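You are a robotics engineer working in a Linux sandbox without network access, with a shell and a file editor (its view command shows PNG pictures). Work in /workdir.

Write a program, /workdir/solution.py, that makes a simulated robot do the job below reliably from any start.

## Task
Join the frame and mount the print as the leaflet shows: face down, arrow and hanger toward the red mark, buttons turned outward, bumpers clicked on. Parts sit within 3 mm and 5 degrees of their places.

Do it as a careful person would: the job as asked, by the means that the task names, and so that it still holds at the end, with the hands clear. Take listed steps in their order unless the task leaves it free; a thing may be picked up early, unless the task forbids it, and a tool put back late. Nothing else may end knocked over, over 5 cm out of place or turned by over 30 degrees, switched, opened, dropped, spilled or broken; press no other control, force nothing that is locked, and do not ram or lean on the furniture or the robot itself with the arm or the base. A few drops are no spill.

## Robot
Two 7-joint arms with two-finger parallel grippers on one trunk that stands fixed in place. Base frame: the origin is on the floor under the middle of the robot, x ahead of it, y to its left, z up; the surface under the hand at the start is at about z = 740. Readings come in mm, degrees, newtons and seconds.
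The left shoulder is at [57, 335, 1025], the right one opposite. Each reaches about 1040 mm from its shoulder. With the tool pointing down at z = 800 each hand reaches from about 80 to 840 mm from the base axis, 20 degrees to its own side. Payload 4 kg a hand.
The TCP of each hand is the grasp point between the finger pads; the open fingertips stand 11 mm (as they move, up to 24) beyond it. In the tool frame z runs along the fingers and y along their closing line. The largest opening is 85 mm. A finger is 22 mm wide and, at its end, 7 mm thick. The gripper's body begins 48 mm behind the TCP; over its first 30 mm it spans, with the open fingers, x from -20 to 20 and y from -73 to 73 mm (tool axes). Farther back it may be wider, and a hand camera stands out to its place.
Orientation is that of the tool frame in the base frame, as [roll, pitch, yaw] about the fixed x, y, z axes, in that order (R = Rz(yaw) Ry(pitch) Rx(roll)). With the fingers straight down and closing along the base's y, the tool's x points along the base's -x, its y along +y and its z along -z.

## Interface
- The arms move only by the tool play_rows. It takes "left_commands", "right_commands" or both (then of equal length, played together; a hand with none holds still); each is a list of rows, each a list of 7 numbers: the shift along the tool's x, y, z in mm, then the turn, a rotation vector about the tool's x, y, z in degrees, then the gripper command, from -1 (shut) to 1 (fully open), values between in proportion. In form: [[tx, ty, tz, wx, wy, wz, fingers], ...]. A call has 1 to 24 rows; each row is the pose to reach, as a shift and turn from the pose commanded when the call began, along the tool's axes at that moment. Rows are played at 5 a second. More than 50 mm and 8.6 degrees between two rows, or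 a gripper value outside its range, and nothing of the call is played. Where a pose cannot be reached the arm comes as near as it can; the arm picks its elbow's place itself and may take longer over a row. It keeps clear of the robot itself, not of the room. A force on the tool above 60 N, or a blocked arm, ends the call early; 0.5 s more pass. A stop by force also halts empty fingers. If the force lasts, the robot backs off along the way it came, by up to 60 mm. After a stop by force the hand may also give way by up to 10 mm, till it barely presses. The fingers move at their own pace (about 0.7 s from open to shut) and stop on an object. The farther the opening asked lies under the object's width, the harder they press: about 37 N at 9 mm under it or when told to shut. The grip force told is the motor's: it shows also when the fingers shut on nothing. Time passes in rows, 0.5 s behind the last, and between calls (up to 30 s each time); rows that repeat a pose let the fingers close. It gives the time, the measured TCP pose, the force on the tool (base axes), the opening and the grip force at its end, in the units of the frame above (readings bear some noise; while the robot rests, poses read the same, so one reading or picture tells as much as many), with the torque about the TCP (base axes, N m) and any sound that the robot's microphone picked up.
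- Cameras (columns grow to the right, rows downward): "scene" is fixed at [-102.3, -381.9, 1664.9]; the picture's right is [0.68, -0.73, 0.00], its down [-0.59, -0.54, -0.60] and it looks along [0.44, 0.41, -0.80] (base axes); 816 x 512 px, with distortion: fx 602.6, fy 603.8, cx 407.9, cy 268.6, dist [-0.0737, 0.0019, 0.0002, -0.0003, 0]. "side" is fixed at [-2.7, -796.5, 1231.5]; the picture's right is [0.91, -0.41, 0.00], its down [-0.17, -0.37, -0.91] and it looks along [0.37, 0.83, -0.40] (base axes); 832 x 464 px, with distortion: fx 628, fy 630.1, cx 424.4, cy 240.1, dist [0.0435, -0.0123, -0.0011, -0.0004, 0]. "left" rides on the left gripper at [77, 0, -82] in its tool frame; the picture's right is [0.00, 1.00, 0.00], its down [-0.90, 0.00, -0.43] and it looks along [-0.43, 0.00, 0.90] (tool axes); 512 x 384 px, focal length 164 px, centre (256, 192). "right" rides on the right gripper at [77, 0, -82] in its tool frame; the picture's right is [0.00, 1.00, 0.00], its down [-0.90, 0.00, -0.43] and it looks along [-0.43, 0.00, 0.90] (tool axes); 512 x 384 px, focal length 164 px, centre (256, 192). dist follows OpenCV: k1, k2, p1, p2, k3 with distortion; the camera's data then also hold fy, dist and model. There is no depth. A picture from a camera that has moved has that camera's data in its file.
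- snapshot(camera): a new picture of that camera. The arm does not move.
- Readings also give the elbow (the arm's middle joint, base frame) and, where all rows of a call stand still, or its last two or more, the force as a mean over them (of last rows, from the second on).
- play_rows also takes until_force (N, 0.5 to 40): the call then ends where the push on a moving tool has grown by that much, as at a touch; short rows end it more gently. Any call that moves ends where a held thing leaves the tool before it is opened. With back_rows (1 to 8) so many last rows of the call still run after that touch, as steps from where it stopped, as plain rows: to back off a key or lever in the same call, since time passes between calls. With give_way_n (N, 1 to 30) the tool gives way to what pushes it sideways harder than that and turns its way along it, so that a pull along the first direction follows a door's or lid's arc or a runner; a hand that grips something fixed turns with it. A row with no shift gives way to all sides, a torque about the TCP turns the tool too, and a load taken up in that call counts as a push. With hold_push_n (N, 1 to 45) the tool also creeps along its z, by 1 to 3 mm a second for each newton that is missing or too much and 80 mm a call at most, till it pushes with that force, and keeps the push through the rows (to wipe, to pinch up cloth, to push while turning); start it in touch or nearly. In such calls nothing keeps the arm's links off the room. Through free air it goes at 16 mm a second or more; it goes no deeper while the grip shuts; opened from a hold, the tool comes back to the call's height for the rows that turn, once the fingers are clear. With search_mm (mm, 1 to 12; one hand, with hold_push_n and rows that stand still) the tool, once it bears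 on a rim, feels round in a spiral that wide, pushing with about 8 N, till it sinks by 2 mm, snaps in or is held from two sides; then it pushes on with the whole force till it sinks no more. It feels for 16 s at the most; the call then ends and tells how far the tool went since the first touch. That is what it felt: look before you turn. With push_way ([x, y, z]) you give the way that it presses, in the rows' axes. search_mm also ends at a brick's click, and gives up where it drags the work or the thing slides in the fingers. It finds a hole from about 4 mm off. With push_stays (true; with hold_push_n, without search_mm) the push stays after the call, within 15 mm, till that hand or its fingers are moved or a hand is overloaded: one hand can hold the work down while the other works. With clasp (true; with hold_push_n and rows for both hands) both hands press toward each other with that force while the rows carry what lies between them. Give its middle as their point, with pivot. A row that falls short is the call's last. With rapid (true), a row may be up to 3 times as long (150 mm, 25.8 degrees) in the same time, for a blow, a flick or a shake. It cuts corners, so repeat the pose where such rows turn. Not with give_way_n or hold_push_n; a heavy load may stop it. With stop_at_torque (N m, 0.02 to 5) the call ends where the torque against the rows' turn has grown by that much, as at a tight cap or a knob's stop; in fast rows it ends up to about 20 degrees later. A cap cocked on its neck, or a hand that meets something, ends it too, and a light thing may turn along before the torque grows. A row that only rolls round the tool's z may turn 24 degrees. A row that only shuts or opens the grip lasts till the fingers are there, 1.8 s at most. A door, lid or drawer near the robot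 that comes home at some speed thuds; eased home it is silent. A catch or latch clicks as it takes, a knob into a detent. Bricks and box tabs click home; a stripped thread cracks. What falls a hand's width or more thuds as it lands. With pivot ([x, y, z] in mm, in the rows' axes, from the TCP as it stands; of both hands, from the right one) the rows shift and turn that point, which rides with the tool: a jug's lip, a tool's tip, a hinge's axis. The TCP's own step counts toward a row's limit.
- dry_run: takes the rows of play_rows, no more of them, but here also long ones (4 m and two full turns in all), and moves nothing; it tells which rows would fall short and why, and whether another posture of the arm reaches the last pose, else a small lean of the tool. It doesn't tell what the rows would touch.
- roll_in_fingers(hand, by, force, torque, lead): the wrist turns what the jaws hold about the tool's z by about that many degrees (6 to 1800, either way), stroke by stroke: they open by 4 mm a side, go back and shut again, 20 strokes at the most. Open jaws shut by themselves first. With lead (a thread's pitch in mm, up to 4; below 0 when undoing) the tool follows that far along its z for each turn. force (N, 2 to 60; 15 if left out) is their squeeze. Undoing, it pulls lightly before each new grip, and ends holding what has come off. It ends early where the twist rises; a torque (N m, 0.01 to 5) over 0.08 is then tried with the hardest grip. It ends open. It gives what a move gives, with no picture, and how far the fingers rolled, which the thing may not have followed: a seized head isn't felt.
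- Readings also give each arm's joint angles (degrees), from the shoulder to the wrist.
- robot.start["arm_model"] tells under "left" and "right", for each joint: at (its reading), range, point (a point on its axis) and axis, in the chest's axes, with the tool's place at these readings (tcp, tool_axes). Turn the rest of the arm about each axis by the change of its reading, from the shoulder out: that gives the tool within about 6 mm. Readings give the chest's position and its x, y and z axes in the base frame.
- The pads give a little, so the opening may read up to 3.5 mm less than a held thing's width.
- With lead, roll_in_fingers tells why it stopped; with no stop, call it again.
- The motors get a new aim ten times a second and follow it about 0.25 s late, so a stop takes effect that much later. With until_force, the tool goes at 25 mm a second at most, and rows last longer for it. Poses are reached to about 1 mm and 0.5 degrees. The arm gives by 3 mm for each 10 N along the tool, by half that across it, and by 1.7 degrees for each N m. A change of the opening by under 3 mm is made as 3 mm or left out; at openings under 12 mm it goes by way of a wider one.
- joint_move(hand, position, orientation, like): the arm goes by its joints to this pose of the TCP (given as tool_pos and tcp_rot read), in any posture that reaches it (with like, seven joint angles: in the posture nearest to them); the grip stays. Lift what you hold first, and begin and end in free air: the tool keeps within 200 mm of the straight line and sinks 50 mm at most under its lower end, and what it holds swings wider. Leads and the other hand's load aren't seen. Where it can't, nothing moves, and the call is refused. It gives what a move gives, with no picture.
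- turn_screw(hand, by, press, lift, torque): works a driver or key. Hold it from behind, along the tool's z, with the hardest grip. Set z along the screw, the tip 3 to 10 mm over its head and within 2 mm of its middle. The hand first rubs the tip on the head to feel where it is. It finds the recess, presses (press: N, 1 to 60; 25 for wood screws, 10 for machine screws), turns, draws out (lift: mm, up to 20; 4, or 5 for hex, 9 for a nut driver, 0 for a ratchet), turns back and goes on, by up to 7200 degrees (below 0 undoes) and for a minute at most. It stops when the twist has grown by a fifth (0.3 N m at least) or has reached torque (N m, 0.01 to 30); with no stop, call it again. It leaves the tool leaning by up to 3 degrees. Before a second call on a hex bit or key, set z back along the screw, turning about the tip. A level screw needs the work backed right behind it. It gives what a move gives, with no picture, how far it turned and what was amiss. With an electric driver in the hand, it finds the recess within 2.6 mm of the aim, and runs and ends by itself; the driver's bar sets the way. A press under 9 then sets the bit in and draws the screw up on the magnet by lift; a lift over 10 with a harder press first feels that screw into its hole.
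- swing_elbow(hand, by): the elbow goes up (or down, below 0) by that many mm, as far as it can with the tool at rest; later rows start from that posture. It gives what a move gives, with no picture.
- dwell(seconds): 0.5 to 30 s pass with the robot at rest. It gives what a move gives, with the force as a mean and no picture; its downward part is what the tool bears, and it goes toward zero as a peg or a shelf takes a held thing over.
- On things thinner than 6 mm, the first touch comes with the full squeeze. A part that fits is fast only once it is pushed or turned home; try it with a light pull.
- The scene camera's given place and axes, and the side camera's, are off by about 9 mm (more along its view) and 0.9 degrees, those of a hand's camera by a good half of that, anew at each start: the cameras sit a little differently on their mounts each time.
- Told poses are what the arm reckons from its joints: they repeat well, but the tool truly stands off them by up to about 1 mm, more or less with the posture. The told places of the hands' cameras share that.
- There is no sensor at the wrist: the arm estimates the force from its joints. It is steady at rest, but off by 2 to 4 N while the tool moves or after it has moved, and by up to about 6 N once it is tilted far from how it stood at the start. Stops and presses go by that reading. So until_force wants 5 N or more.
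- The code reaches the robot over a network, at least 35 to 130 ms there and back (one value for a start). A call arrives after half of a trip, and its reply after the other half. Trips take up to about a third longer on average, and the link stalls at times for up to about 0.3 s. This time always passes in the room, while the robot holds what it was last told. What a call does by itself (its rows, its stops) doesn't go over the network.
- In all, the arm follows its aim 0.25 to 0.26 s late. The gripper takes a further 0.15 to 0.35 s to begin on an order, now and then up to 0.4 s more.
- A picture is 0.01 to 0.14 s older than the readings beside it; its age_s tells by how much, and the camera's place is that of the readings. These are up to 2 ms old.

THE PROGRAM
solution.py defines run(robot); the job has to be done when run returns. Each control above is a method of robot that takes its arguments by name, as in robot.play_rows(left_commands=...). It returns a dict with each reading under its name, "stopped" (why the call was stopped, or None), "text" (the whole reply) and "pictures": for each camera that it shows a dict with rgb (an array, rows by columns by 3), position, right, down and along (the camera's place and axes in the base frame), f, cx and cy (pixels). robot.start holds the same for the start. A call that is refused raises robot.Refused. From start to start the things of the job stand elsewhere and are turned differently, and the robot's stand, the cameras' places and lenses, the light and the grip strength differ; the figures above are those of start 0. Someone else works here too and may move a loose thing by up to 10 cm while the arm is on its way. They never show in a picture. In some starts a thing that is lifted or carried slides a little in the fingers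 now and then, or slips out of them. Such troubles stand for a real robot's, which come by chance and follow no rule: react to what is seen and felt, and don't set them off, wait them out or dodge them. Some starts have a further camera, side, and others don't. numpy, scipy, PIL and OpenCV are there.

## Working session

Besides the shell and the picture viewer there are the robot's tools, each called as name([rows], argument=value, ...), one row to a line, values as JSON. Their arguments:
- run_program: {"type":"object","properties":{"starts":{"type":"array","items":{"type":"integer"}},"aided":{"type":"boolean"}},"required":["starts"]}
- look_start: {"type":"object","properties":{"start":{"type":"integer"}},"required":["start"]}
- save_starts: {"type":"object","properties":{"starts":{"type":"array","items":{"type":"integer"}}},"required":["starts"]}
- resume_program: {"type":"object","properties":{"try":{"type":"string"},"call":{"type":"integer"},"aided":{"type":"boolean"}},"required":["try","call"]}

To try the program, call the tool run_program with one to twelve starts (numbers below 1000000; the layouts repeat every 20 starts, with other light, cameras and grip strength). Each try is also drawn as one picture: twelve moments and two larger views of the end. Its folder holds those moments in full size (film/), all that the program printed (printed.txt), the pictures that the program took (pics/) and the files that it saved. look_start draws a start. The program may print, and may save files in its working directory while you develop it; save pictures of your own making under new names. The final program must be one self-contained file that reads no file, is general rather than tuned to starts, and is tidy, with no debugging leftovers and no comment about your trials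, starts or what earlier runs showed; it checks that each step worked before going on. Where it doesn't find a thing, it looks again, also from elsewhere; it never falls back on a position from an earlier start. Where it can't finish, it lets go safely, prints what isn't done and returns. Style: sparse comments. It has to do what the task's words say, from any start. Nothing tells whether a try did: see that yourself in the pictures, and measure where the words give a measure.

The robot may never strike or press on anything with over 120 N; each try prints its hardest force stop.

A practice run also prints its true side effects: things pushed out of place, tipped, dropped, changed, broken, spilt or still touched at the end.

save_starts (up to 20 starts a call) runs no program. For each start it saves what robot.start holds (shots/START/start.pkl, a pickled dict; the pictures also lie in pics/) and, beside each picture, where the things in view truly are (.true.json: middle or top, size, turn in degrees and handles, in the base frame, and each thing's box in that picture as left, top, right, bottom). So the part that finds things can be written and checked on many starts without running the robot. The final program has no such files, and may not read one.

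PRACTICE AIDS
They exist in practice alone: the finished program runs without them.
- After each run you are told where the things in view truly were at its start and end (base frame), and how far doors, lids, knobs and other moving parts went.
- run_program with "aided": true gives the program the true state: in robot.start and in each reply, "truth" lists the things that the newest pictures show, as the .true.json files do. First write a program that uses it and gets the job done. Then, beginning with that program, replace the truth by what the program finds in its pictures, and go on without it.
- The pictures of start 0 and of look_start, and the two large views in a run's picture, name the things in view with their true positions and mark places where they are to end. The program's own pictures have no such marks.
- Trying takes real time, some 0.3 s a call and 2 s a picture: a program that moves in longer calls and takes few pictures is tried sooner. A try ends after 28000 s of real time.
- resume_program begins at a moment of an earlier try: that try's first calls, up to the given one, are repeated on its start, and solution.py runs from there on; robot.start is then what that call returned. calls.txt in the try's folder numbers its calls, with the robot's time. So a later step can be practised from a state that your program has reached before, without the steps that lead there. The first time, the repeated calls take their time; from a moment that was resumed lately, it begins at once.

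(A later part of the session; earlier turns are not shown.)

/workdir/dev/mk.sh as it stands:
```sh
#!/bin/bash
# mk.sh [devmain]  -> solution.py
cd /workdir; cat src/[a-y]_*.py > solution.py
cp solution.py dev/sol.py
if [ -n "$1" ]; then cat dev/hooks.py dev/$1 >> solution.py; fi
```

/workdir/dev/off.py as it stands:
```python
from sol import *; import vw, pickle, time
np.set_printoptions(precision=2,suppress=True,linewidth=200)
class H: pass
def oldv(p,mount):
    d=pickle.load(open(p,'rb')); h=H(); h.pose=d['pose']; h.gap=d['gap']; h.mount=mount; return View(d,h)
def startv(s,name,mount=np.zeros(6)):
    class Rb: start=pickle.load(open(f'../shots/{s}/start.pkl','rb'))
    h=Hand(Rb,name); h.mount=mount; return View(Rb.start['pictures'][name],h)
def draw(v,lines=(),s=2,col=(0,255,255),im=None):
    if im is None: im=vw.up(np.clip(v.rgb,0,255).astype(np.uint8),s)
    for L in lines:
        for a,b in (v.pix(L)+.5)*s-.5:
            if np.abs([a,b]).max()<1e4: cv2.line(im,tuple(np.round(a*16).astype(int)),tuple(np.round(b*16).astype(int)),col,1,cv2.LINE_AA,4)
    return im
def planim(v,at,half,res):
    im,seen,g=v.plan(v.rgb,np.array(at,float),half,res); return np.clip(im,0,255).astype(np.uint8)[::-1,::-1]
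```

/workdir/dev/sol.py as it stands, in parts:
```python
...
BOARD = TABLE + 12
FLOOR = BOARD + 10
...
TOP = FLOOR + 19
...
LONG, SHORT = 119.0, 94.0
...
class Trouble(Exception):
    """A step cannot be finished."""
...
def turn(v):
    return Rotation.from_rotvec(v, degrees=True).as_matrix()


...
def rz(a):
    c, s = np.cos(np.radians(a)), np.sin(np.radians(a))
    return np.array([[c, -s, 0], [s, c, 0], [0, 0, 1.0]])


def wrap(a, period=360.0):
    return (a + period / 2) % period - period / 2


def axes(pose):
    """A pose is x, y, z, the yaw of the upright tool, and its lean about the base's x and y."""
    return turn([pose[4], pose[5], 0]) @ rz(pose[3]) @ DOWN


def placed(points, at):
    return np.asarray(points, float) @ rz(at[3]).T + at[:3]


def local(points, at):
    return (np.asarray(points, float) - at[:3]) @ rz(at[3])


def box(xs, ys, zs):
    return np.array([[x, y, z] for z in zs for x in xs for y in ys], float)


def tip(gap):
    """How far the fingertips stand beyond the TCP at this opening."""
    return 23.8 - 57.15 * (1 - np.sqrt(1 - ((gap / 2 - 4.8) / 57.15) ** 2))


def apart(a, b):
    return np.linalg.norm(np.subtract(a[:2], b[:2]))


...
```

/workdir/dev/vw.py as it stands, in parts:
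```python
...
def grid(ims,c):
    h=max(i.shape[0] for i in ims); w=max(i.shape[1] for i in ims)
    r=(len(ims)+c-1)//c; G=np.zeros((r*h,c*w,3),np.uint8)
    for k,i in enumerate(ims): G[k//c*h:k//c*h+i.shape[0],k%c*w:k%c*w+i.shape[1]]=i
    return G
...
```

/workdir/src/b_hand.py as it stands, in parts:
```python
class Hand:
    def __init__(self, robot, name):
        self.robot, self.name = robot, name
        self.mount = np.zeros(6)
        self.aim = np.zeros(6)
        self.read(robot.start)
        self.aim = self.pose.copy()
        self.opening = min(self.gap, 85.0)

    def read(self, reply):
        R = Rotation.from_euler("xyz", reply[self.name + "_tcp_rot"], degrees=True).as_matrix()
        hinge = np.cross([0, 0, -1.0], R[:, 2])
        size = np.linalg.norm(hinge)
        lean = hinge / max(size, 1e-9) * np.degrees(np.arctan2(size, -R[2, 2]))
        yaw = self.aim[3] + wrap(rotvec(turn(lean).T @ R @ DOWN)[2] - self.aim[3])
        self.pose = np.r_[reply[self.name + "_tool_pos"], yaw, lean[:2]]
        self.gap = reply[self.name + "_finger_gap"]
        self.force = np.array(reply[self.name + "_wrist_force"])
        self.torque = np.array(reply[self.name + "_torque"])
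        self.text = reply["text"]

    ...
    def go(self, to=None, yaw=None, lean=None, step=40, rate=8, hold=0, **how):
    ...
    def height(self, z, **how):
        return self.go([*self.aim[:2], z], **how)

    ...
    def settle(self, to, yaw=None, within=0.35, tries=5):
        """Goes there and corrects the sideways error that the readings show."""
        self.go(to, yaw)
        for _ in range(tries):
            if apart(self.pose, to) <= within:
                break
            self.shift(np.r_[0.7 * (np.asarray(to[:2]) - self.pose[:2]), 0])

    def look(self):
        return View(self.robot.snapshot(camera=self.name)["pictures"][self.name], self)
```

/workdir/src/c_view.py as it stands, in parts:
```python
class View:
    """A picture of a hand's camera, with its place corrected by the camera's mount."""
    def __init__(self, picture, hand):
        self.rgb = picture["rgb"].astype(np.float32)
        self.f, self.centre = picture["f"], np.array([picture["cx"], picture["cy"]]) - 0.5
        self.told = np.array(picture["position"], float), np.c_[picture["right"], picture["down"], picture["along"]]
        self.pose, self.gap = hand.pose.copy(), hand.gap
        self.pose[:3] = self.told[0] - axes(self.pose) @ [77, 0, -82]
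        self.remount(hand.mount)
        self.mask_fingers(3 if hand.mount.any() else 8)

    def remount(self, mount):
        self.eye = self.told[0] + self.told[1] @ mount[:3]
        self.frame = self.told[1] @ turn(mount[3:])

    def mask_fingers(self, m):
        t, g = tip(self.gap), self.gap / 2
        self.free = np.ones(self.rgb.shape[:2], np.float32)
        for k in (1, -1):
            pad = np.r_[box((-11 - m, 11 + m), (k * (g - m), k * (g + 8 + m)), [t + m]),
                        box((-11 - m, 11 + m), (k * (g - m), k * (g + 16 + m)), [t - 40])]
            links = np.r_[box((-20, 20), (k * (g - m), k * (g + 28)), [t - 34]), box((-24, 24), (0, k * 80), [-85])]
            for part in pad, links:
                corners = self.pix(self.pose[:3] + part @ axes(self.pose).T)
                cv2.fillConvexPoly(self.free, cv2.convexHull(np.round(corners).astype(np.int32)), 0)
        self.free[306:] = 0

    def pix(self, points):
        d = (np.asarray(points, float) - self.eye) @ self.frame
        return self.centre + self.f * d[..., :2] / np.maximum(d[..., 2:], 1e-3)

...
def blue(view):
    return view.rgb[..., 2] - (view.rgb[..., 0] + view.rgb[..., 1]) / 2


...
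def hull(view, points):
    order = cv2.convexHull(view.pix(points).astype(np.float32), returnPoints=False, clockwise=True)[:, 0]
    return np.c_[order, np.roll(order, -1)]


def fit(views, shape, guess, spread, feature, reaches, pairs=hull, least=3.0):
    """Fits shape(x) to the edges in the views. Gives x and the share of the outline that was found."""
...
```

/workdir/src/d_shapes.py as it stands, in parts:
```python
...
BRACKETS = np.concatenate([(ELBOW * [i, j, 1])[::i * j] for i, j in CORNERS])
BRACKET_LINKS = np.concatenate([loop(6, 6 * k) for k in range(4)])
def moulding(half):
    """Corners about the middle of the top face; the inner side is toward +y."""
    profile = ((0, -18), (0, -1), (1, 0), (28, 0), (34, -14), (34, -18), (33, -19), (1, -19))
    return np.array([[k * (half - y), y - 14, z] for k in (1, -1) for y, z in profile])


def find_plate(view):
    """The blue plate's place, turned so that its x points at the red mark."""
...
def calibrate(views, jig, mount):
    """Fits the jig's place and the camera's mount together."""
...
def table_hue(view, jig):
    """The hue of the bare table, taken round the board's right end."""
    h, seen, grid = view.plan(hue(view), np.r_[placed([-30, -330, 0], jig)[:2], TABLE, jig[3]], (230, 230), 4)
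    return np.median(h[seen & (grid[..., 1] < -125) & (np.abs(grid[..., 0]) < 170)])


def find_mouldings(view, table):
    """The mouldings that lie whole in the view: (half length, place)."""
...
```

```bash
cd /workdir/src; python3 - <<'E'
s=open('b_hand.py').read()
s=s.replace("        self.mount = np.zeros(6)\n","        self.mount = np.zeros(6)\n        self.datum = np.zeros(3)\n")
s=s.replace('np.r_[reply[self.name + "_tool_pos"], yaw','np.r_[reply[self.name + "_tool_pos"] - self.datum, yaw')
open('b_hand.py','w').write(s)
s=open('c_view.py').read()
s=s.replace('np.array(picture["position"], float), np.c_','picture["position"] - hand.datum, np.c_')
open('c_view.py','w').write(s)
E
cat > e_job.py <<'E'

class Job:
    def __init__(self, robot):
        self.robot = robot
        self.left, self.right = Hand(robot, "left"), Hand(robot, "right")
        self.jig = self.table = None

    def at(self, x, y, z, yaw=0.0):
        """A place given from the jig's middle, x toward the red mark; z is the base's."""
        return np.r_[placed([x, y, 0], self.jig)[:2], z, self.jig[3] + yaw]

    def visit(self, x, y, z, yaw):
        spot = self.at(x, y, z, yaw)
        self.right.go(spot, spot[3], (0, 0))
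        return self.right.look()

    def survey(self):
        """Finds the jig, feels the height of its floor and calibrates the right camera on it."""
        hand = self.right
        self.left.go([450, 430, 1080], 40, (0, 0))
        for y in 0, 130, -130:
            hand.go([440, y, 1000], 0, (0, 0))
            self.jig = find_plate(hand.look())
            if self.jig is not None:
                break
        else:
            raise Trouble("the jig was not found")
        hand.opening = 0
        hand.go(self.at(0, 0, FLOOR + tip(0) + 25))
        if not hand.height(FLOOR + tip(0) - 12, step=2, until_force=5):
            raise Trouble("the jig's floor was not felt")
        rise = hand.pose[2] - FLOOR - tip(0)
        for h in self.left, hand:
            h.datum[2] += rise
            h.aim[2] -= rise
        hand.height(850)
        hand.opening = 85
        views = [self.visit(*spot) for spot in ((20, 0, 860, 0), (30, 120, 930, 0), (30, -130, 930, 0),
                                                (0, -20, 860, -90), (-20, 0, 860, -180))]
        self.jig, hand.mount, share = calibrate(views, self.jig, hand.mount)
        if share < 0.6:
            raise Trouble("the camera could not be calibrated on the jig")
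        self.table = table_hue(views[2], self.jig)

    def sight_jig(self, view):
        place, share = fit([view], lambda x: placed(BRACKETS, x), self.jig, [1.5, 1.5, 0.5, 0.3], pale, (3, 2), BRACKET_LINKS)
        return place, share

    def loose_mouldings(self, view, half):
        return [p for h, p in find_mouldings(view, self.table)
                if h == half and (np.abs(local(p[:3], self.jig)[:2]) > (108, 133)).any()]

    def take_moulding(self, half, goal):
        """Lifts a moulding; gives the tool's yaw less the moulding's."""
        hand = self.right
        for spot in (-30, -300, 960, -90), (-30, -380, 900, -90), (60, -300, 940, -180), (-60, -280, 940, 0):
            hand.opening = 85
            found = self.loose_mouldings(self.visit(*spot), half)
            place = min(found, key=lambda p: abs(wrap(p[3] - goal[3])), default=None)
            for _ in range(4):
                if place is None:
                    break
                swing = wrap(goal[3] - place[3])
                plans = [(place[3] + 180 * k, place[3] + 180 * k + s) for k in range(-5, 3) for s in (swing, swing - 360, swing + 360)]
                start, end = min(plans, key=lambda p: max(abs(p[0] + 130), abs(p[1] + 130)) + 0.1 * abs(p[0] - p[1]))
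                hand.go([*place[:2], 835], start)
                before, place = place, min(self.loose_mouldings(hand.look(), half), key=lambda p: apart(p, place), default=None)
                if place is None or apart(place, before) > 8 or abs(wrap(place[3] - before[3])) > 5:
                    continue
                start += wrap(place[3] - start, 180)
                end += wrap(place[3] - before[3])
                hand.opening = 42
                hand.settle([*place[:2], BOARD + 19 + tip(42) + 6], start, within=0.6)
                if not hand.height(BOARD + 7.5 + tip(28), step=4, until_force=8) and 23 < hand.grip(0) < 30:
                    grip = np.r_[local(place[:3], hand.pose), wrap(place[3] - hand.pose[3])]
                    hand.height(835)
                    return grip, end
                hand.grip(42)
                hand.height(835)
                hand.opening = 85
        raise Trouble("a moulding was not found")

    def held_moulding(self, view, half, grip):
        """Where the moulding is in the hand."""
        def shape(x):
            return placed(placed(moulding(half) @ turn([0, x[4], 0]).T, x), view.pose)
        return fit([view], shape, np.r_[grip[:4], 0], [6, 0.7, 1, 0.5, 2], lambda v: -blue(v), (6, 3, 2))

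E
cat > ../dev/hooks.py <<'E'

import pickle, sys, os, time as _t
np.set_printoptions(precision=2,suppress=True,linewidth=220)
def log(*a):
    with open('log.txt','a') as f: print(' '.join(str(x) for x in a).replace('  ',' ').replace('  ',' ').replace('  ',' '),file=f)
_play=Hand.play
def play(s,poses,**how):
    goal=np.array(poses[-1])
    try: r=_play(s,poses,**how)
    except Exception as e:
        log('!!',s.name[0],goal,'pose',s.pose,repr(e)[:300]); raise
    log(f'#{CALLS[0]}',s.name[0],goal,'err',s.pose-goal,'gap',s.gap,'F',s.force,'T',s.torque,how or '','TOUCH' if r else '',[l for l in s.text.split('\n') if not l.startswith(('time_s','left','right','chest','stops so','stopped in row'))] or '')
    return r
Hand.play=play
_look=Hand.look; NV=[0]; CALLS=[0]
def look(s):
    v=_look(s); NV[0]+=1
    d=dict(v.__dict__); d['rgb']=v.rgb.astype(np.uint8); d['free']=v.free.astype(np.uint8)
    pickle.dump(d,open(f'v{NV[0]}.pkl','wb')); log('VIEW',NV[0],s.name,v.pose); return v
Hand.look=look
class Count:
    def __init__(s,r): s.r=r; s.start=r.start; s.Refused=r.Refused
    def __getattr__(s,n):
        f=getattr(s.r,n)
        def g(**k):
            o=f(**k); CALLS[0]+=1; s.last=o; return o
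        return g
def save(job,tag):
    d={k:v for k,v in job.__dict__.items() if k not in('robot','left','right')}
    for n in('left','right'): d[n]={k:v for k,v in getattr(job,n).__dict__.items() if k!='robot'}
    d['calls']=CALLS[0]
    pickle.dump(d,open(f'state_{tag}.pkl','wb')); log('STATE',tag,'call',CALLS[0])
def load(robot,path):
    job=Job(Count(robot)); d=pickle.load(open('/workdir/runs/'+path+'.pkl','rb')); CALLS[0]=d.pop('calls')
    for n in('left','right'): getattr(job,n).__dict__.update(d.pop(n))
    job.__dict__.update(d); return job
def things(job,name):
    o=job.robot.r.snapshot(camera='right')
    return [(t['name'],t['centre'],t.get('yaw'),t.get('tilt'),t.get('now')) for t in o.get('truth',[]) if name in t['name']]
E
cat >> ../dev/off.py <<'E'
def getv(run,k):
    import glob
    d=pickle.load(open(glob.glob(f'/workdir/runs/{run:03d}_*')[0]+f'/v{k}.pkl','rb')); v=View.__new__(View); v.__dict__.update(d); v.rgb=v.rgb.astype(np.float32); v.free=v.free.astype(np.float32); return v
def state(run,tag):
    import glob
    return pickle.load(open(glob.glob(f'/workdir/runs/{run:03d}_*')[0]+f'/state_{tag}.pkl','rb'))
def raw(v): return np.clip(v.rgb,0,255).astype(np.uint8)
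E
cat > ../dev/m1.py <<'E'
def run(robot):
    job=Job(Count(robot)); job.survey(); h=job.right; log(job.jig,h.mount,h.datum,job.table); save(job,'survey')
    for half,spot in ((LONG,(80,0,TOP,90)),(LONG,(-80,0,TOP,-90)),(SHORT,(0,105,TOP,180)),(SHORT,(0,-105,TOP,0))):
        goal=job.at(*spot)
        grip,yaw=job.take_moulding(half,goal); log('grip',grip,yaw)
        h.go(job.at(0,0,835),yaw)
        g,sh=job.held_moulding(h.look(),half,grip); log('held',g,sh)
        yaw+=wrap(goal[3]-g[3]-yaw)
        p=goal[:3]-rz(yaw)@g[:3]
        h.go(p+[0,0,24],yaw); v=h.look(); log('jig',job.sight_jig(v))
        h.settle(p+[0,0,12 if half==LONG else 22])
        h.height(p[2]-3,step=2,until_force=8); log('seat',h.pose[:3]-p)
        h.grip(42); h.height(835)
        h.opening=85
        job.visit(0,0,880,-90 if yaw>-200 else -180)
    save(job,'mould')
E
../dev/mk.sh m1.py
```

```text
(no output)
```

run_program(starts=[0])

```text
start 0: the program ran to its end; ended at 129 s after 103 calls; force stops 0; side effects: none; picture: runs/009_start0/film.png
truly, at the start (base frame, mm): long moulding middle [515.0, -250.0, 761.0], turned -90.0 degrees; long moulding middle [355.0, -250.0, 761.0], turned -90.0 degrees; short moulding middle [435.0, -250.0, 761.0], turned -90.0 degrees; short moulding middle [285.0, -215.0, 761.0], turned 96.0 degrees; butterfly key middle [283.0, 99.0, 758.0], turned -40.0 degrees; butterfly key middle [429.0, 209.0, 758.0], turned -117.0 degrees; butterfly key middle [257.0, 43.0, 758.0], turned 26.0 degrees; butterfly key middle [252.0, -80.0, 758.0], turned -90.0 degrees; acrylic sheet middle [252.0, 345.0, 817.0], turned -90.0 degrees; large window mount middle [338.0, 345.0, 817.0], turned -90.0 degrees; river print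 middle [423.0, 345.0, 817.0], turned 90.0 degrees; buttoned back middle [507.0, 345.0, 817.0], turned -90.0 degrees; wall bumper middle [252.0, 75.0, 757.0], turned -90.0 degrees; wall bumper middle [282.0, 4.0, 757.0], turned -77.0 degrees; upper right frame button middle [504.0, 303.0, 871.0], turned to -0.0 degrees (shut 90.0, open 0.0); upper left frame button middle [504.0, 383.0, 871.0], turned to -0.0 degrees (shut 90.0, open 0.0)
truly, at the end (base frame, mm): long moulding middle [341.0, 51.0, 775.0], turned -90.0 degrees; long moulding middle [493.0, 50.0, 771.0], turned 90.0 degrees; short moulding middle [416.0, -53.0, 787.0], turned 0.0 degrees; short moulding middle [414.0, 151.0, 784.0], turned -180.0 degrees; butterfly key middle [283.0, 99.0, 758.0], turned -40.0 degrees; butterfly key middle [429.0, 209.0, 758.0], turned -117.0 degrees; butterfly key middle [257.0, 43.0, 758.0], turned 26.0 degrees; butterfly key middle [252.0, -80.0, 758.0], turned -90.0 degrees; acrylic sheet middle [252.0, 345.0, 817.0], turned -90.0 degrees; large window mount middle [338.0, 345.0, 817.0], turned -90.0 degrees; river print middle [423.0, 345.0, 817.0], turned 90.0 degrees; buttoned back middle [507.0, 345.0, 817.0], turned -90.0 degrees; wall bumper middle [252.0, 75.0, 757.0], turned -90.0 degrees; wall bumper middle [282.0, 4.0, 757.0], turned -77.0 degrees; joining jig middle [417.0, 50.0, 761.0], turned -90.0 degrees; joining board middle [387.0, 50.0, 755.0], turned -90.0 degrees
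truly, parts that move: upper right frame button turns from 90 (shut) to 0 (open) degrees: -0 at the start, -0 to -0 on the way, -0 at the end; upper left frame button turns from 90 (shut) to 0 (open) degrees: -0 at the start, -0 to -0 on the way, -0 at the end; right frame button turns from 90 (shut) to 0 (open) degrees: 0 at the start, 0 to 0 on the way, 0 at the end
```

```bash
cd /workdir/dev; grep -E "^(\[|grip|held|jig|seat|VIEW|STATE|!!)|TOUCH" ../runs/009_start0/log.txt | cut -c1-200 | grep -v "^VIEW [1-6] "
```

```text
#5 r [423.34 44.81 773.6 0. 0. 0. ] err [ 0.86 -1.21 12. -0.2 -0.3 0.1 ] gap 0.0 F [ 1.2 -0.1 1.5] T [-0.04 0.35 0.05] {'until_force': 5} TOUCH 
[417.12 49.1 770. 0.45] [ 2.57 -2.08 0.52 0.68 0.45 -0.48] [0. 0. 0.] 0.026166227
STATE survey call 16
VIEW 7 right [ 388.8 -251.85 958.56 -89.5 0.1 -0.3 ]
VIEW 8 right [ 350.75 -251.5 833.6 -89.7 0. -0.1 ]
grip [ 0.02 0.84 -11.1 0.19] -269.30600912601705
VIEW 9 right [ 416.86 49.36 833.3 -269.3 -0.3 -0. ]
held [ 0.78 0.36 -11.02 0.41 1.06] 0.933649289099526
VIEW 10 right [ 496.72 48.96 813.86 -269.9 -0.1 0.1 ]
jig (array([417.21, 50.62, 769.43, -0.14]), np.float64(0.7272727272727273))
seat [-0.28 0.36 -0.02]
VIEW 11 right [ 416.86 48.91 878.43 -179.3 -0.1 0.1 ]
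VIEW 12 right [ 388.34 -251.7 959.1 -89.6 0. -0. ]
VIEW 13 right [ 511.8 -251.1 833.8 -89.7 -0. 0. ]
grip [ -0.26 0.01 -11.9 0.25] -89.39645990106322
VIEW 14 right [415.6 48.85 833.86 -89.4 0.1 0. ]
held [ 0.14 0.77 -12.01 0.4 0.95] 0.9330143540669856
VIEW 15 right [335.33 48.6 815.6 -89.9 0. -0. ]
jig (array([418.15, 49.92, 770.06, 0.6 ]), np.float64(0.6733870967741935))
#58 r [336.66 48.2 790.01 -89.95 0. 0. ] err [-0.26 0.5 10.99 0.05 0. -0. ] gap 28.1 F [1.9 1.6 0.6] T [-0.27 0.25 0.01] {'until_force': 8} TOUCH 
seat [0.05 0.1 7.99]
VIEW 16 right [416.57 48.9 879.2 -89.7 -0. 0.3 ]
VIEW 17 right [ 388.67 -250.3 959.3 -89.7 -0. 0.3 ]
VIEW 18 right [ 287. -216.21 834.83 -83.9 -0.1 -0.01]
grip [ -0.46 0.02 -11.9 -179.83] 0.40113457471859704
VIEW 19 right [416.7 49.33 834.5 0.5 -0.1 -0. ]
held [ 0.76 0.3 -14.31 -179.39 -0.63] 0.75
VIEW 20 right [414.68 153.46 819.43 0. -0.1 0.5 ]
jig (array([418.96, 50.21, 769.08, 0.56]), np.float64(0.5384615384615384))
#80 r [416.07 154.13 792.31 -0.16 0. 0. ] err [-0.07 -0.53 17.59 0.26 0.2 0.5 ] gap 28.1 F [2.1 2.1 0.7] T [-0.19 0.39 0.06] {'until_force': 8} TOUCH 
seat [ 0.47 -0.19 14.59]
VIEW 21 right [415.52 48.49 878.73 -89.8 0.2 0.1 ]
VIEW 22 right [ 388.89 -251.16 959.66 -89.6 0.1 0.1 ]
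VIEW 23 right [ 431.49 -250.46 834.56 -89.6 0.1 0.1 ]
grip [ -0.07 0.05 -12. 0.07] 0.6788295955772128
VIEW 24 right [416.65 48.35 834.36 0.7 -0.2 0.1 ]
held [ 0.66 0.22 -11.12 0.23 0.36] 0.7925925925925926
VIEW 25 right [416.77 -56.46 816.7 -0. 0.1 0.3 ]
jig (array([417.35, 49.88, 769.72, 0.4 ]), np.float64(0.372))
#99 r [417.28 -56.13 789.12 0.22 0. 0. ] err [ 0.12 -0.67 20.77 -0.22 -0.3 0.3 ] gap 28.1 F [ 1.9 -0.1 1.3] T [0.08 0.44 0.09] {'until_force': 8} TOUCH 
seat [ 0.12 -0.67 17.77]
VIEW 26 right [415.65 48.64 879.26 -89.9 0.1 0.2 ]
STATE mould call 103
```

```bash
cd /workdir/dev; cat > t3.py <<'E'
from off import *
st=state(9,'survey'); jig=st['jig']; m=st['right']['mount']
for k in (2,3,4,5,6,11,16):
    v=getv(9,k); v.remount(m)
    def shape(x): return placed(BRACKETS@turn([x[4],x[5],0]).T,x)
    x,sh=fit([v],shape,np.r_[jig,0,0],[3,3,3,1,1,1],pale,(3,2,2),BRACKET_LINKS); print(k,v.pose[:4],x,round(sh,2))
V=[getv(9,k) for k in (2,5,6)]; print(calibrate(V,jig,m))
V=[getv(9,k) for k in (2,3,4)]; print(calibrate(V,jig,m))
ims=[draw(getv(9,k),s=1.5) for k in (9,10,15,26)]
vw.save('a',vw.grid(ims,2))
E
python3 t3.py
```

```text
2 [442.6   44.12 858.9   -0.1 ] [417.14  49.05 769.67   0.43  -0.05   0.19] 1.0
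3 [453.16 165.28 927.86  -0.1 ] [418.48  50.3  768.29   0.49  -0.1    0.24] 1.0
4 [452.44 -85.56 929.03   0.  ] [417.38  49.07 769.84   0.37  -0.13   0.23] 1.0
5 [422.88  24.82 858.37 -90.5 ] [416.85  49.42 769.72   0.45   0.19  -0.18] 1.0
6 [ 403.02   45.1   858.47 -180.3 ] [417.    48.58 770.28   0.56   0.09   0.02] 1.0
11 [ 416.86   48.91  878.43 -179.3 ] [417.16  48.95 769.52   0.49   0.15  -0.26] 0.94
16 [416.57  48.9  879.2  -89.7 ] [417.72  49.15 769.72   0.43   0.21  -0.01] 0.84
(array([417.07,  49.02, 770.  ,   0.77]), array([ 2.1 , -2.49,  0.26,  0.5 ,  0.6 , -0.73]), np.float64(1.0))
(array([414.08,  44.66, 770.  ,   0.12]), array([-1.28, -3.15, -0.84,  1.11,  0.2 , -0.33]), np.float64(0.8425806451612903))
```

View /workdir/view/a.png

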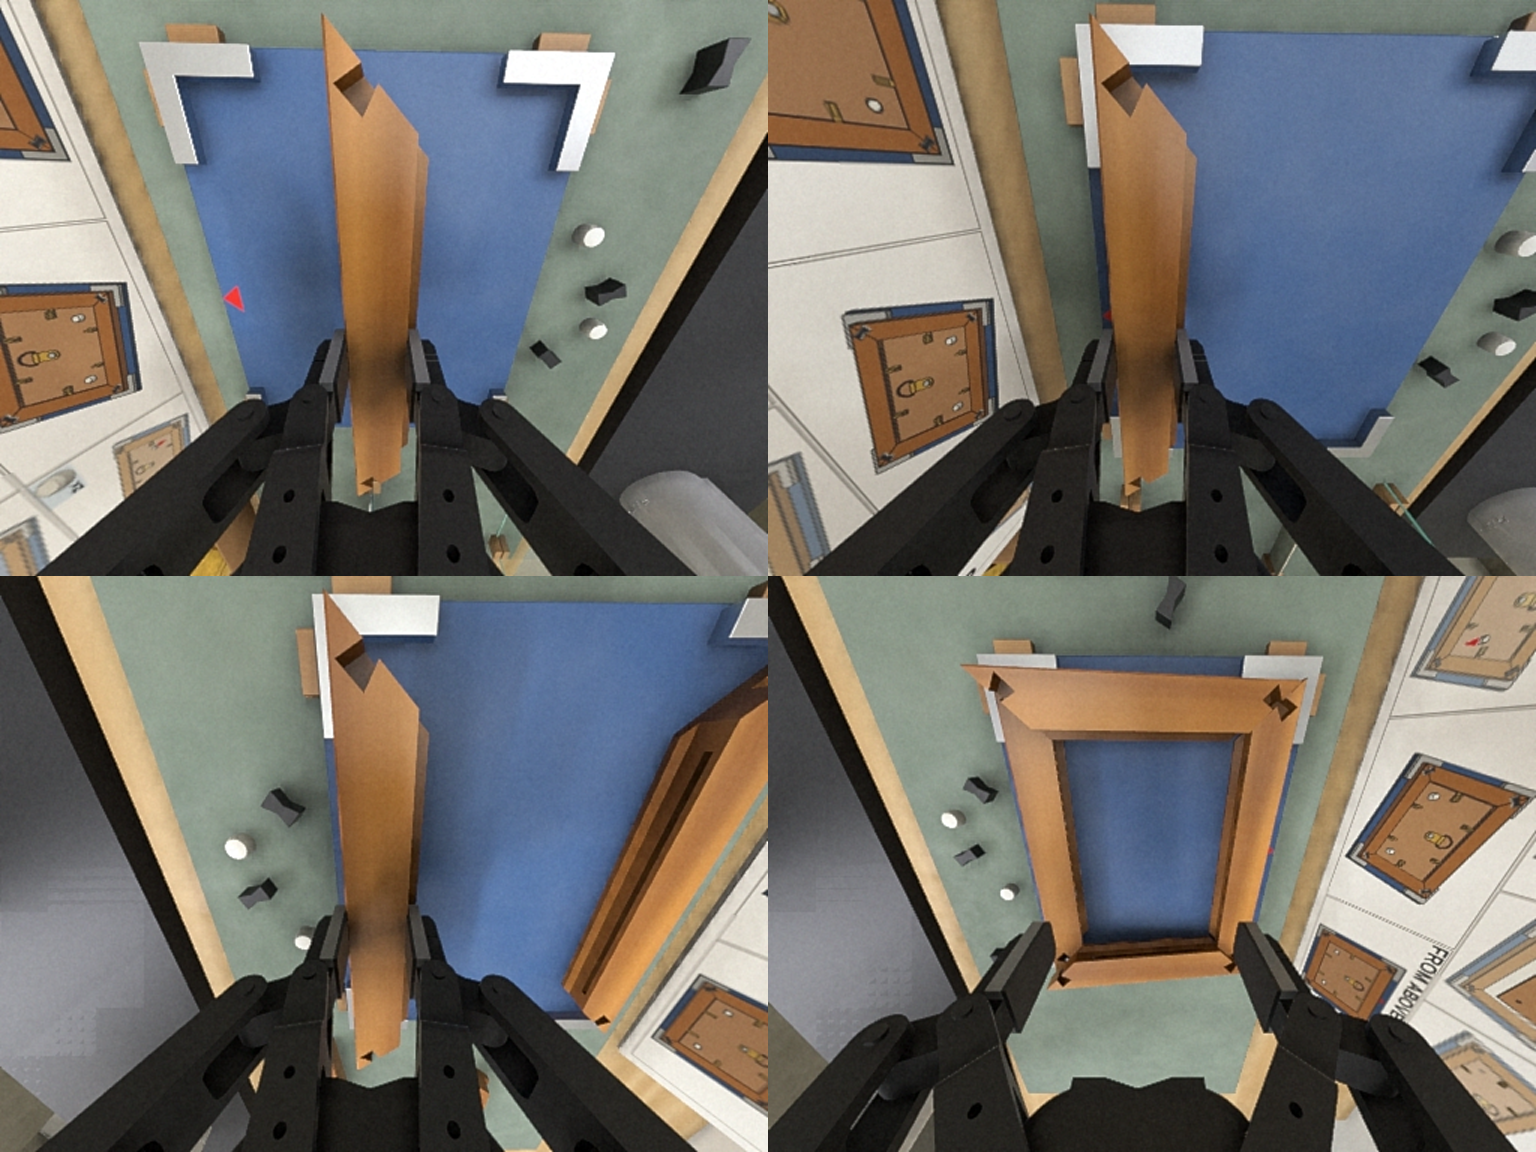

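```bash
cd /workdir/src; python3 - <<'E'
s=open('b_hand.py').read()
s=s.replace('''    def look(self):
''','''    def rest(self):
        self.read(self.robot.dwell(seconds=0.5))

    def look(self):
        self.rest()
''')
open('b_hand.py','w').write(s)
s=open('c_view.py').read()
a=s.index('    def mask_fingers'); b=s.index('    def pix(')
s=s[:a]+'''    def mask_fingers(self, m):
        t, g = tip(self.gap), self.gap / 2
        parts = [box((-20, 14 + m), (-40, 40), (-52 + m, -70))]
        for k in 1, -1:
            xs = -11 - m, 11 + m
            parts.append(np.r_[box(xs, (k * (g - m), k * (g + 8 + m)), [t + m]), box(xs, (k * (g - m), k * (g + 16 + m)), [t - 40])])
            parts.append(np.r_[box((-17 - m, 17 + m), (k * (g - m), k * (g + 28)), [t - 36]), box((-22, 22), (k * (8 - m), k * 80), [-62])])
        self.free = np.ones(self.rgb.shape[:2], np.float32)
        for part in parts:
            corners = self.pix(self.pose[:3] + part @ axes(self.pose).T)
            cv2.fillConvexPoly(self.free, cv2.convexHull(np.round(corners).astype(np.int32)), 0)
        self.free[345:] = 0

'''+s[b:]
open('c_view.py','w').write(s)
E
cd ../dev; ./mk.sh; cat > t3.py <<'E'
from off import *
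ims=[]
for k,half,grip in ((9,LONG,[0.02,0.84,-11.1,0.19]),(14,LONG,[-0.26,0.01,-11.9,0.25]),(19,SHORT,[-.46,0.02,-11.9,-179.83]),(24,SHORT,[0,0,-12,0]),(26,0,0)):
    v=getv(9,k); v.mask_fingers(2)
    im=draw(v,s=1); im[v.free==0]=im[v.free==0]//2+[70,0,0]
    if half:
      for feat in (lambda v:-blue(v),ruddy, lambda v:v.rgb[...,0]-v.rgb[...,2]):
        def shape(x): return placed(placed(moulding(half) @ turn([0, x[4], 0]).T, x), v.pose)
        x,sh=fit([v], shape, np.r_[grip[:4], 0], [6, 0.7, 1, 0.5, 2], feat, (6, 3, 2)); print(k,x,sh)
      P=shape(x); draw(v,[P[hull(v,P)]],1,im=im)
    ims.append(im)
v=startv(0,'left'); im=draw(v,s=1); im[v.free==0]=im[v.free==0]//2+[70,0,0]; ims.append(im)
vw.save('a',vw.grid(ims,3))
E
python3 t3.py
```

```text
9 [  0.65   0.43 -10.45   0.48   0.55] 0.9393939393939394
9 [ 0.96  0.43 -8.48  0.46  0.59] 0.9247787610619469
9 [  0.69   0.41 -10.32   0.47   0.61] 0.9396551724137931
14 [ -0.01   0.85 -11.54   0.48   0.5 ] 0.9416666666666667
14 [  0.44   0.81 -10.24   0.38   1.05] 0.9173553719008265
14 [  0.04   0.84 -11.41   0.46   0.56] 0.9458333333333333
19 [   0.78    0.33  -14.28 -179.35   -0.63] 0.743421052631579
19 [   0.62    0.31  -12.74 -179.38   -1.4 ] 0.5909090909090909
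19 [   0.78    0.33  -14.17 -179.36   -0.72] 0.7631578947368421
24 [  0.74   0.19 -11.26   0.18   0.54] 0.8012422360248447
24 [  0.37   0.01 -10.1    0.1    0.94] 0.643312101910828
24 [  0.72   0.18 -11.17   0.18   0.59] 0.8148148148148148
```

View /workdir/view/a.png

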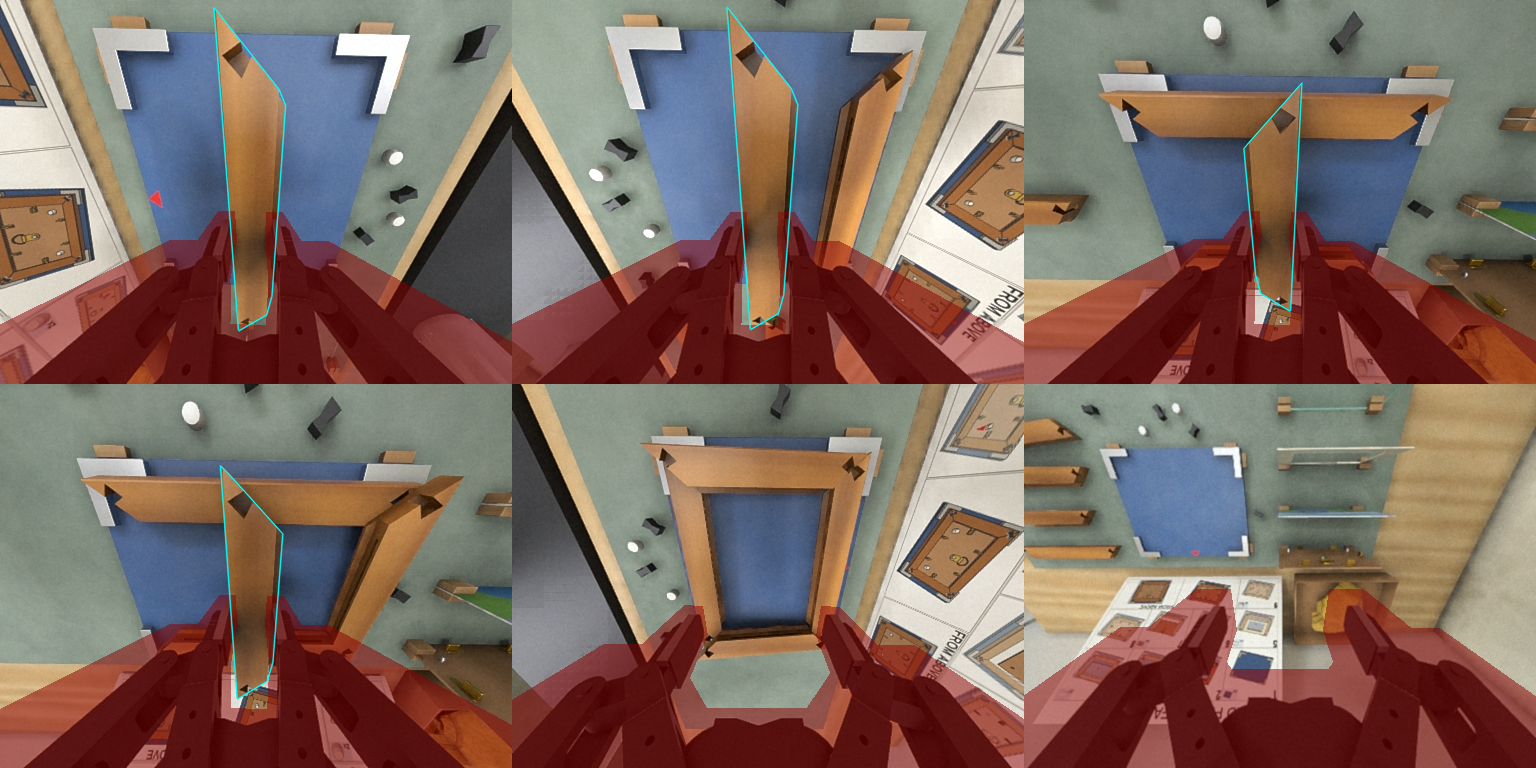

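```bash
cd /workdir && ls && cat src/a_head.py src/b_hand.py
```

```text
dev
pics
runs
shots
solution.py
src
start0
view
"""Joins a picture frame face down in its jig and mounts the print. Units: mm, degrees, N."""
import cv2
import numpy as np
from scipy import ndimage
from scipy.optimize import least_squares
from scipy.spatial.transform import Rotation

TABLE = 740.0
BOARD = TABLE + 12
FLOOR = BOARD + 10
BRACKET = BOARD + 18
TOP = FLOOR + 19
LIP = FLOOR + 5
LONG, SHORT = 119.0, 94.0
DOWN = np.diag([-1.0, 1.0, -1.0])


class Trouble(Exception):
    """A step cannot be finished."""


class Lost(Trouble):
    """The held thing has left the fingers."""


def turn(v):
    return Rotation.from_rotvec(v, degrees=True).as_matrix()


def rotvec(R):
    return Rotation.from_matrix(R).as_rotvec(degrees=True)


def rz(a):
    c, s = np.cos(np.radians(a)), np.sin(np.radians(a))
    return np.array([[c, -s, 0], [s, c, 0], [0, 0, 1.0]])


def wrap(a, period=360.0):
    return (a + period / 2) % period - period / 2


def axes(pose):
    """A pose is x, y, z, the yaw of the upright tool, and its lean about the base's x and y."""
    return turn([pose[4], pose[5], 0]) @ rz(pose[3]) @ DOWN


def placed(points, at):
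    return np.asarray(points, float) @ rz(at[3]).T + at[:3]


def local(points, at):
    return (np.asarray(points, float) - at[:3]) @ rz(at[3])


def box(xs, ys, zs):
    return np.array([[x, y, z] for z in zs for x in xs for y in ys], float)


def tip(gap):
    """How far the fingertips stand beyond the TCP at this opening."""
    return 23.8 - 57.15 * (1 - np.sqrt(1 - ((gap / 2 - 4.8) / 57.15) ** 2))


def apart(a, b):
    return np.linalg.norm(np.subtract(a[:2], b[:2]))


class Hand:
    def __init__(self, robot, name):
        self.robot, self.name = robot, name
        self.mount = np.zeros(6)
        self.datum = np.zeros(3)
        self.aim = np.zeros(6)
        self.read(robot.start)
        self.aim = self.pose.copy()
        self.opening = min(self.gap, 85.0)

    def read(self, reply):
        R = Rotation.from_euler("xyz", reply[self.name + "_tcp_rot"], degrees=True).as_matrix()
        hinge = np.cross([0, 0, -1.0], R[:, 2])
        size = np.linalg.norm(hinge)
        lean = hinge / max(size, 1e-9) * np.degrees(np.arctan2(size, -R[2, 2]))
        yaw = self.aim[3] + wrap(rotvec(turn(lean).T @ R @ DOWN)[2] - self.aim[3])
        self.pose = np.r_[reply[self.name + "_tool_pos"] - self.datum, yaw, lean[:2]]
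        self.gap = reply[self.name + "_finger_gap"]
        self.force = np.array(reply[self.name + "_wrist_force"])
        self.torque = np.array(reply[self.name + "_torque"])
        self.text = reply["text"]

    def rows(self, poses):
        R, grip = axes(self.aim), float(np.clip(2 * self.opening / 85 - 1, -1, 1))
        return [[*map(float, R.T @ (q[:3] - self.aim[:3])), *map(float, rotvec(R.T @ axes(q))), grip] for q in poses]

    def play(self, poses, **how):
        """Goes through the poses; tells whether a touch that was asked for ended it."""
        while len(poses):
            part, poses = np.array(poses[:20]), poses[20:]
            reply = self.robot.play_rows(**{self.name + "_commands": self.rows(part)}, **how)
            line = np.vstack([self.aim, part])
            self.read(reply)
            why = reply["stopped"] or ""
            if "as was asked" in why:
                fine = np.concatenate([np.linspace(a, b, 50) for a, b in zip(line, line[1:])])
                self.aim = fine[np.argmin(np.linalg.norm(fine - self.pose, axis=1))]
                return True
            self.aim = part[-1].copy()
            off = np.abs(self.pose - self.aim)
            astray = off[:3].max() > 4 + 0.4 * np.linalg.norm(self.force) or off[3:].max() > 4
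            if why or astray or "hold_push_n" in how or "give_way_n" in how:
                self.aim = self.pose.copy()
            if why or (astray and not how):
                raise Trouble(f"the {self.name} hand did not get where it was sent: {why or 'out of reach'}")
        return False

    def go(self, to=None, yaw=None, lean=None, step=40, rate=8, hold=0, **how):
        goal = self.aim.copy()
        if to is not None:
            goal[:3] = to[:3]
        if yaw is not None:
            goal[3] = yaw
        if lean is not None:
            goal[4:] = lean
        way = goal - self.aim
        n = max(1, int(np.ceil(max(np.linalg.norm(way[:3]) / step, (abs(way[3]) + np.linalg.norm(way[4:])) / rate))))
        return self.play([self.aim + way * min(k / n, 1) for k in range(1, n + hold + 1)], **how)

    def height(self, z, **how):
        return self.go([*self.aim[:2], z], **how)

    def shift(self, by, **how):
        return self.go(self.aim[:3] + by, **how)

    def grip(self, opening):
        self.opening = opening
        self.go()
        return self.gap

    def settle(self, to, yaw=None, within=0.35, tries=5):
        """Goes there and corrects the sideways error that the readings show."""
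        self.go(to, yaw)
        for _ in range(tries):
            if apart(self.pose, to) <= within:
                break
            self.shift(np.r_[0.7 * (np.asarray(to[:2]) - self.pose[:2]), 0])

    def rest(self):
        self.read(self.robot.dwell(seconds=0.5))

    def look(self):
        self.rest()
        return View(self.robot.snapshot(camera=self.name)["pictures"][self.name], self)
```

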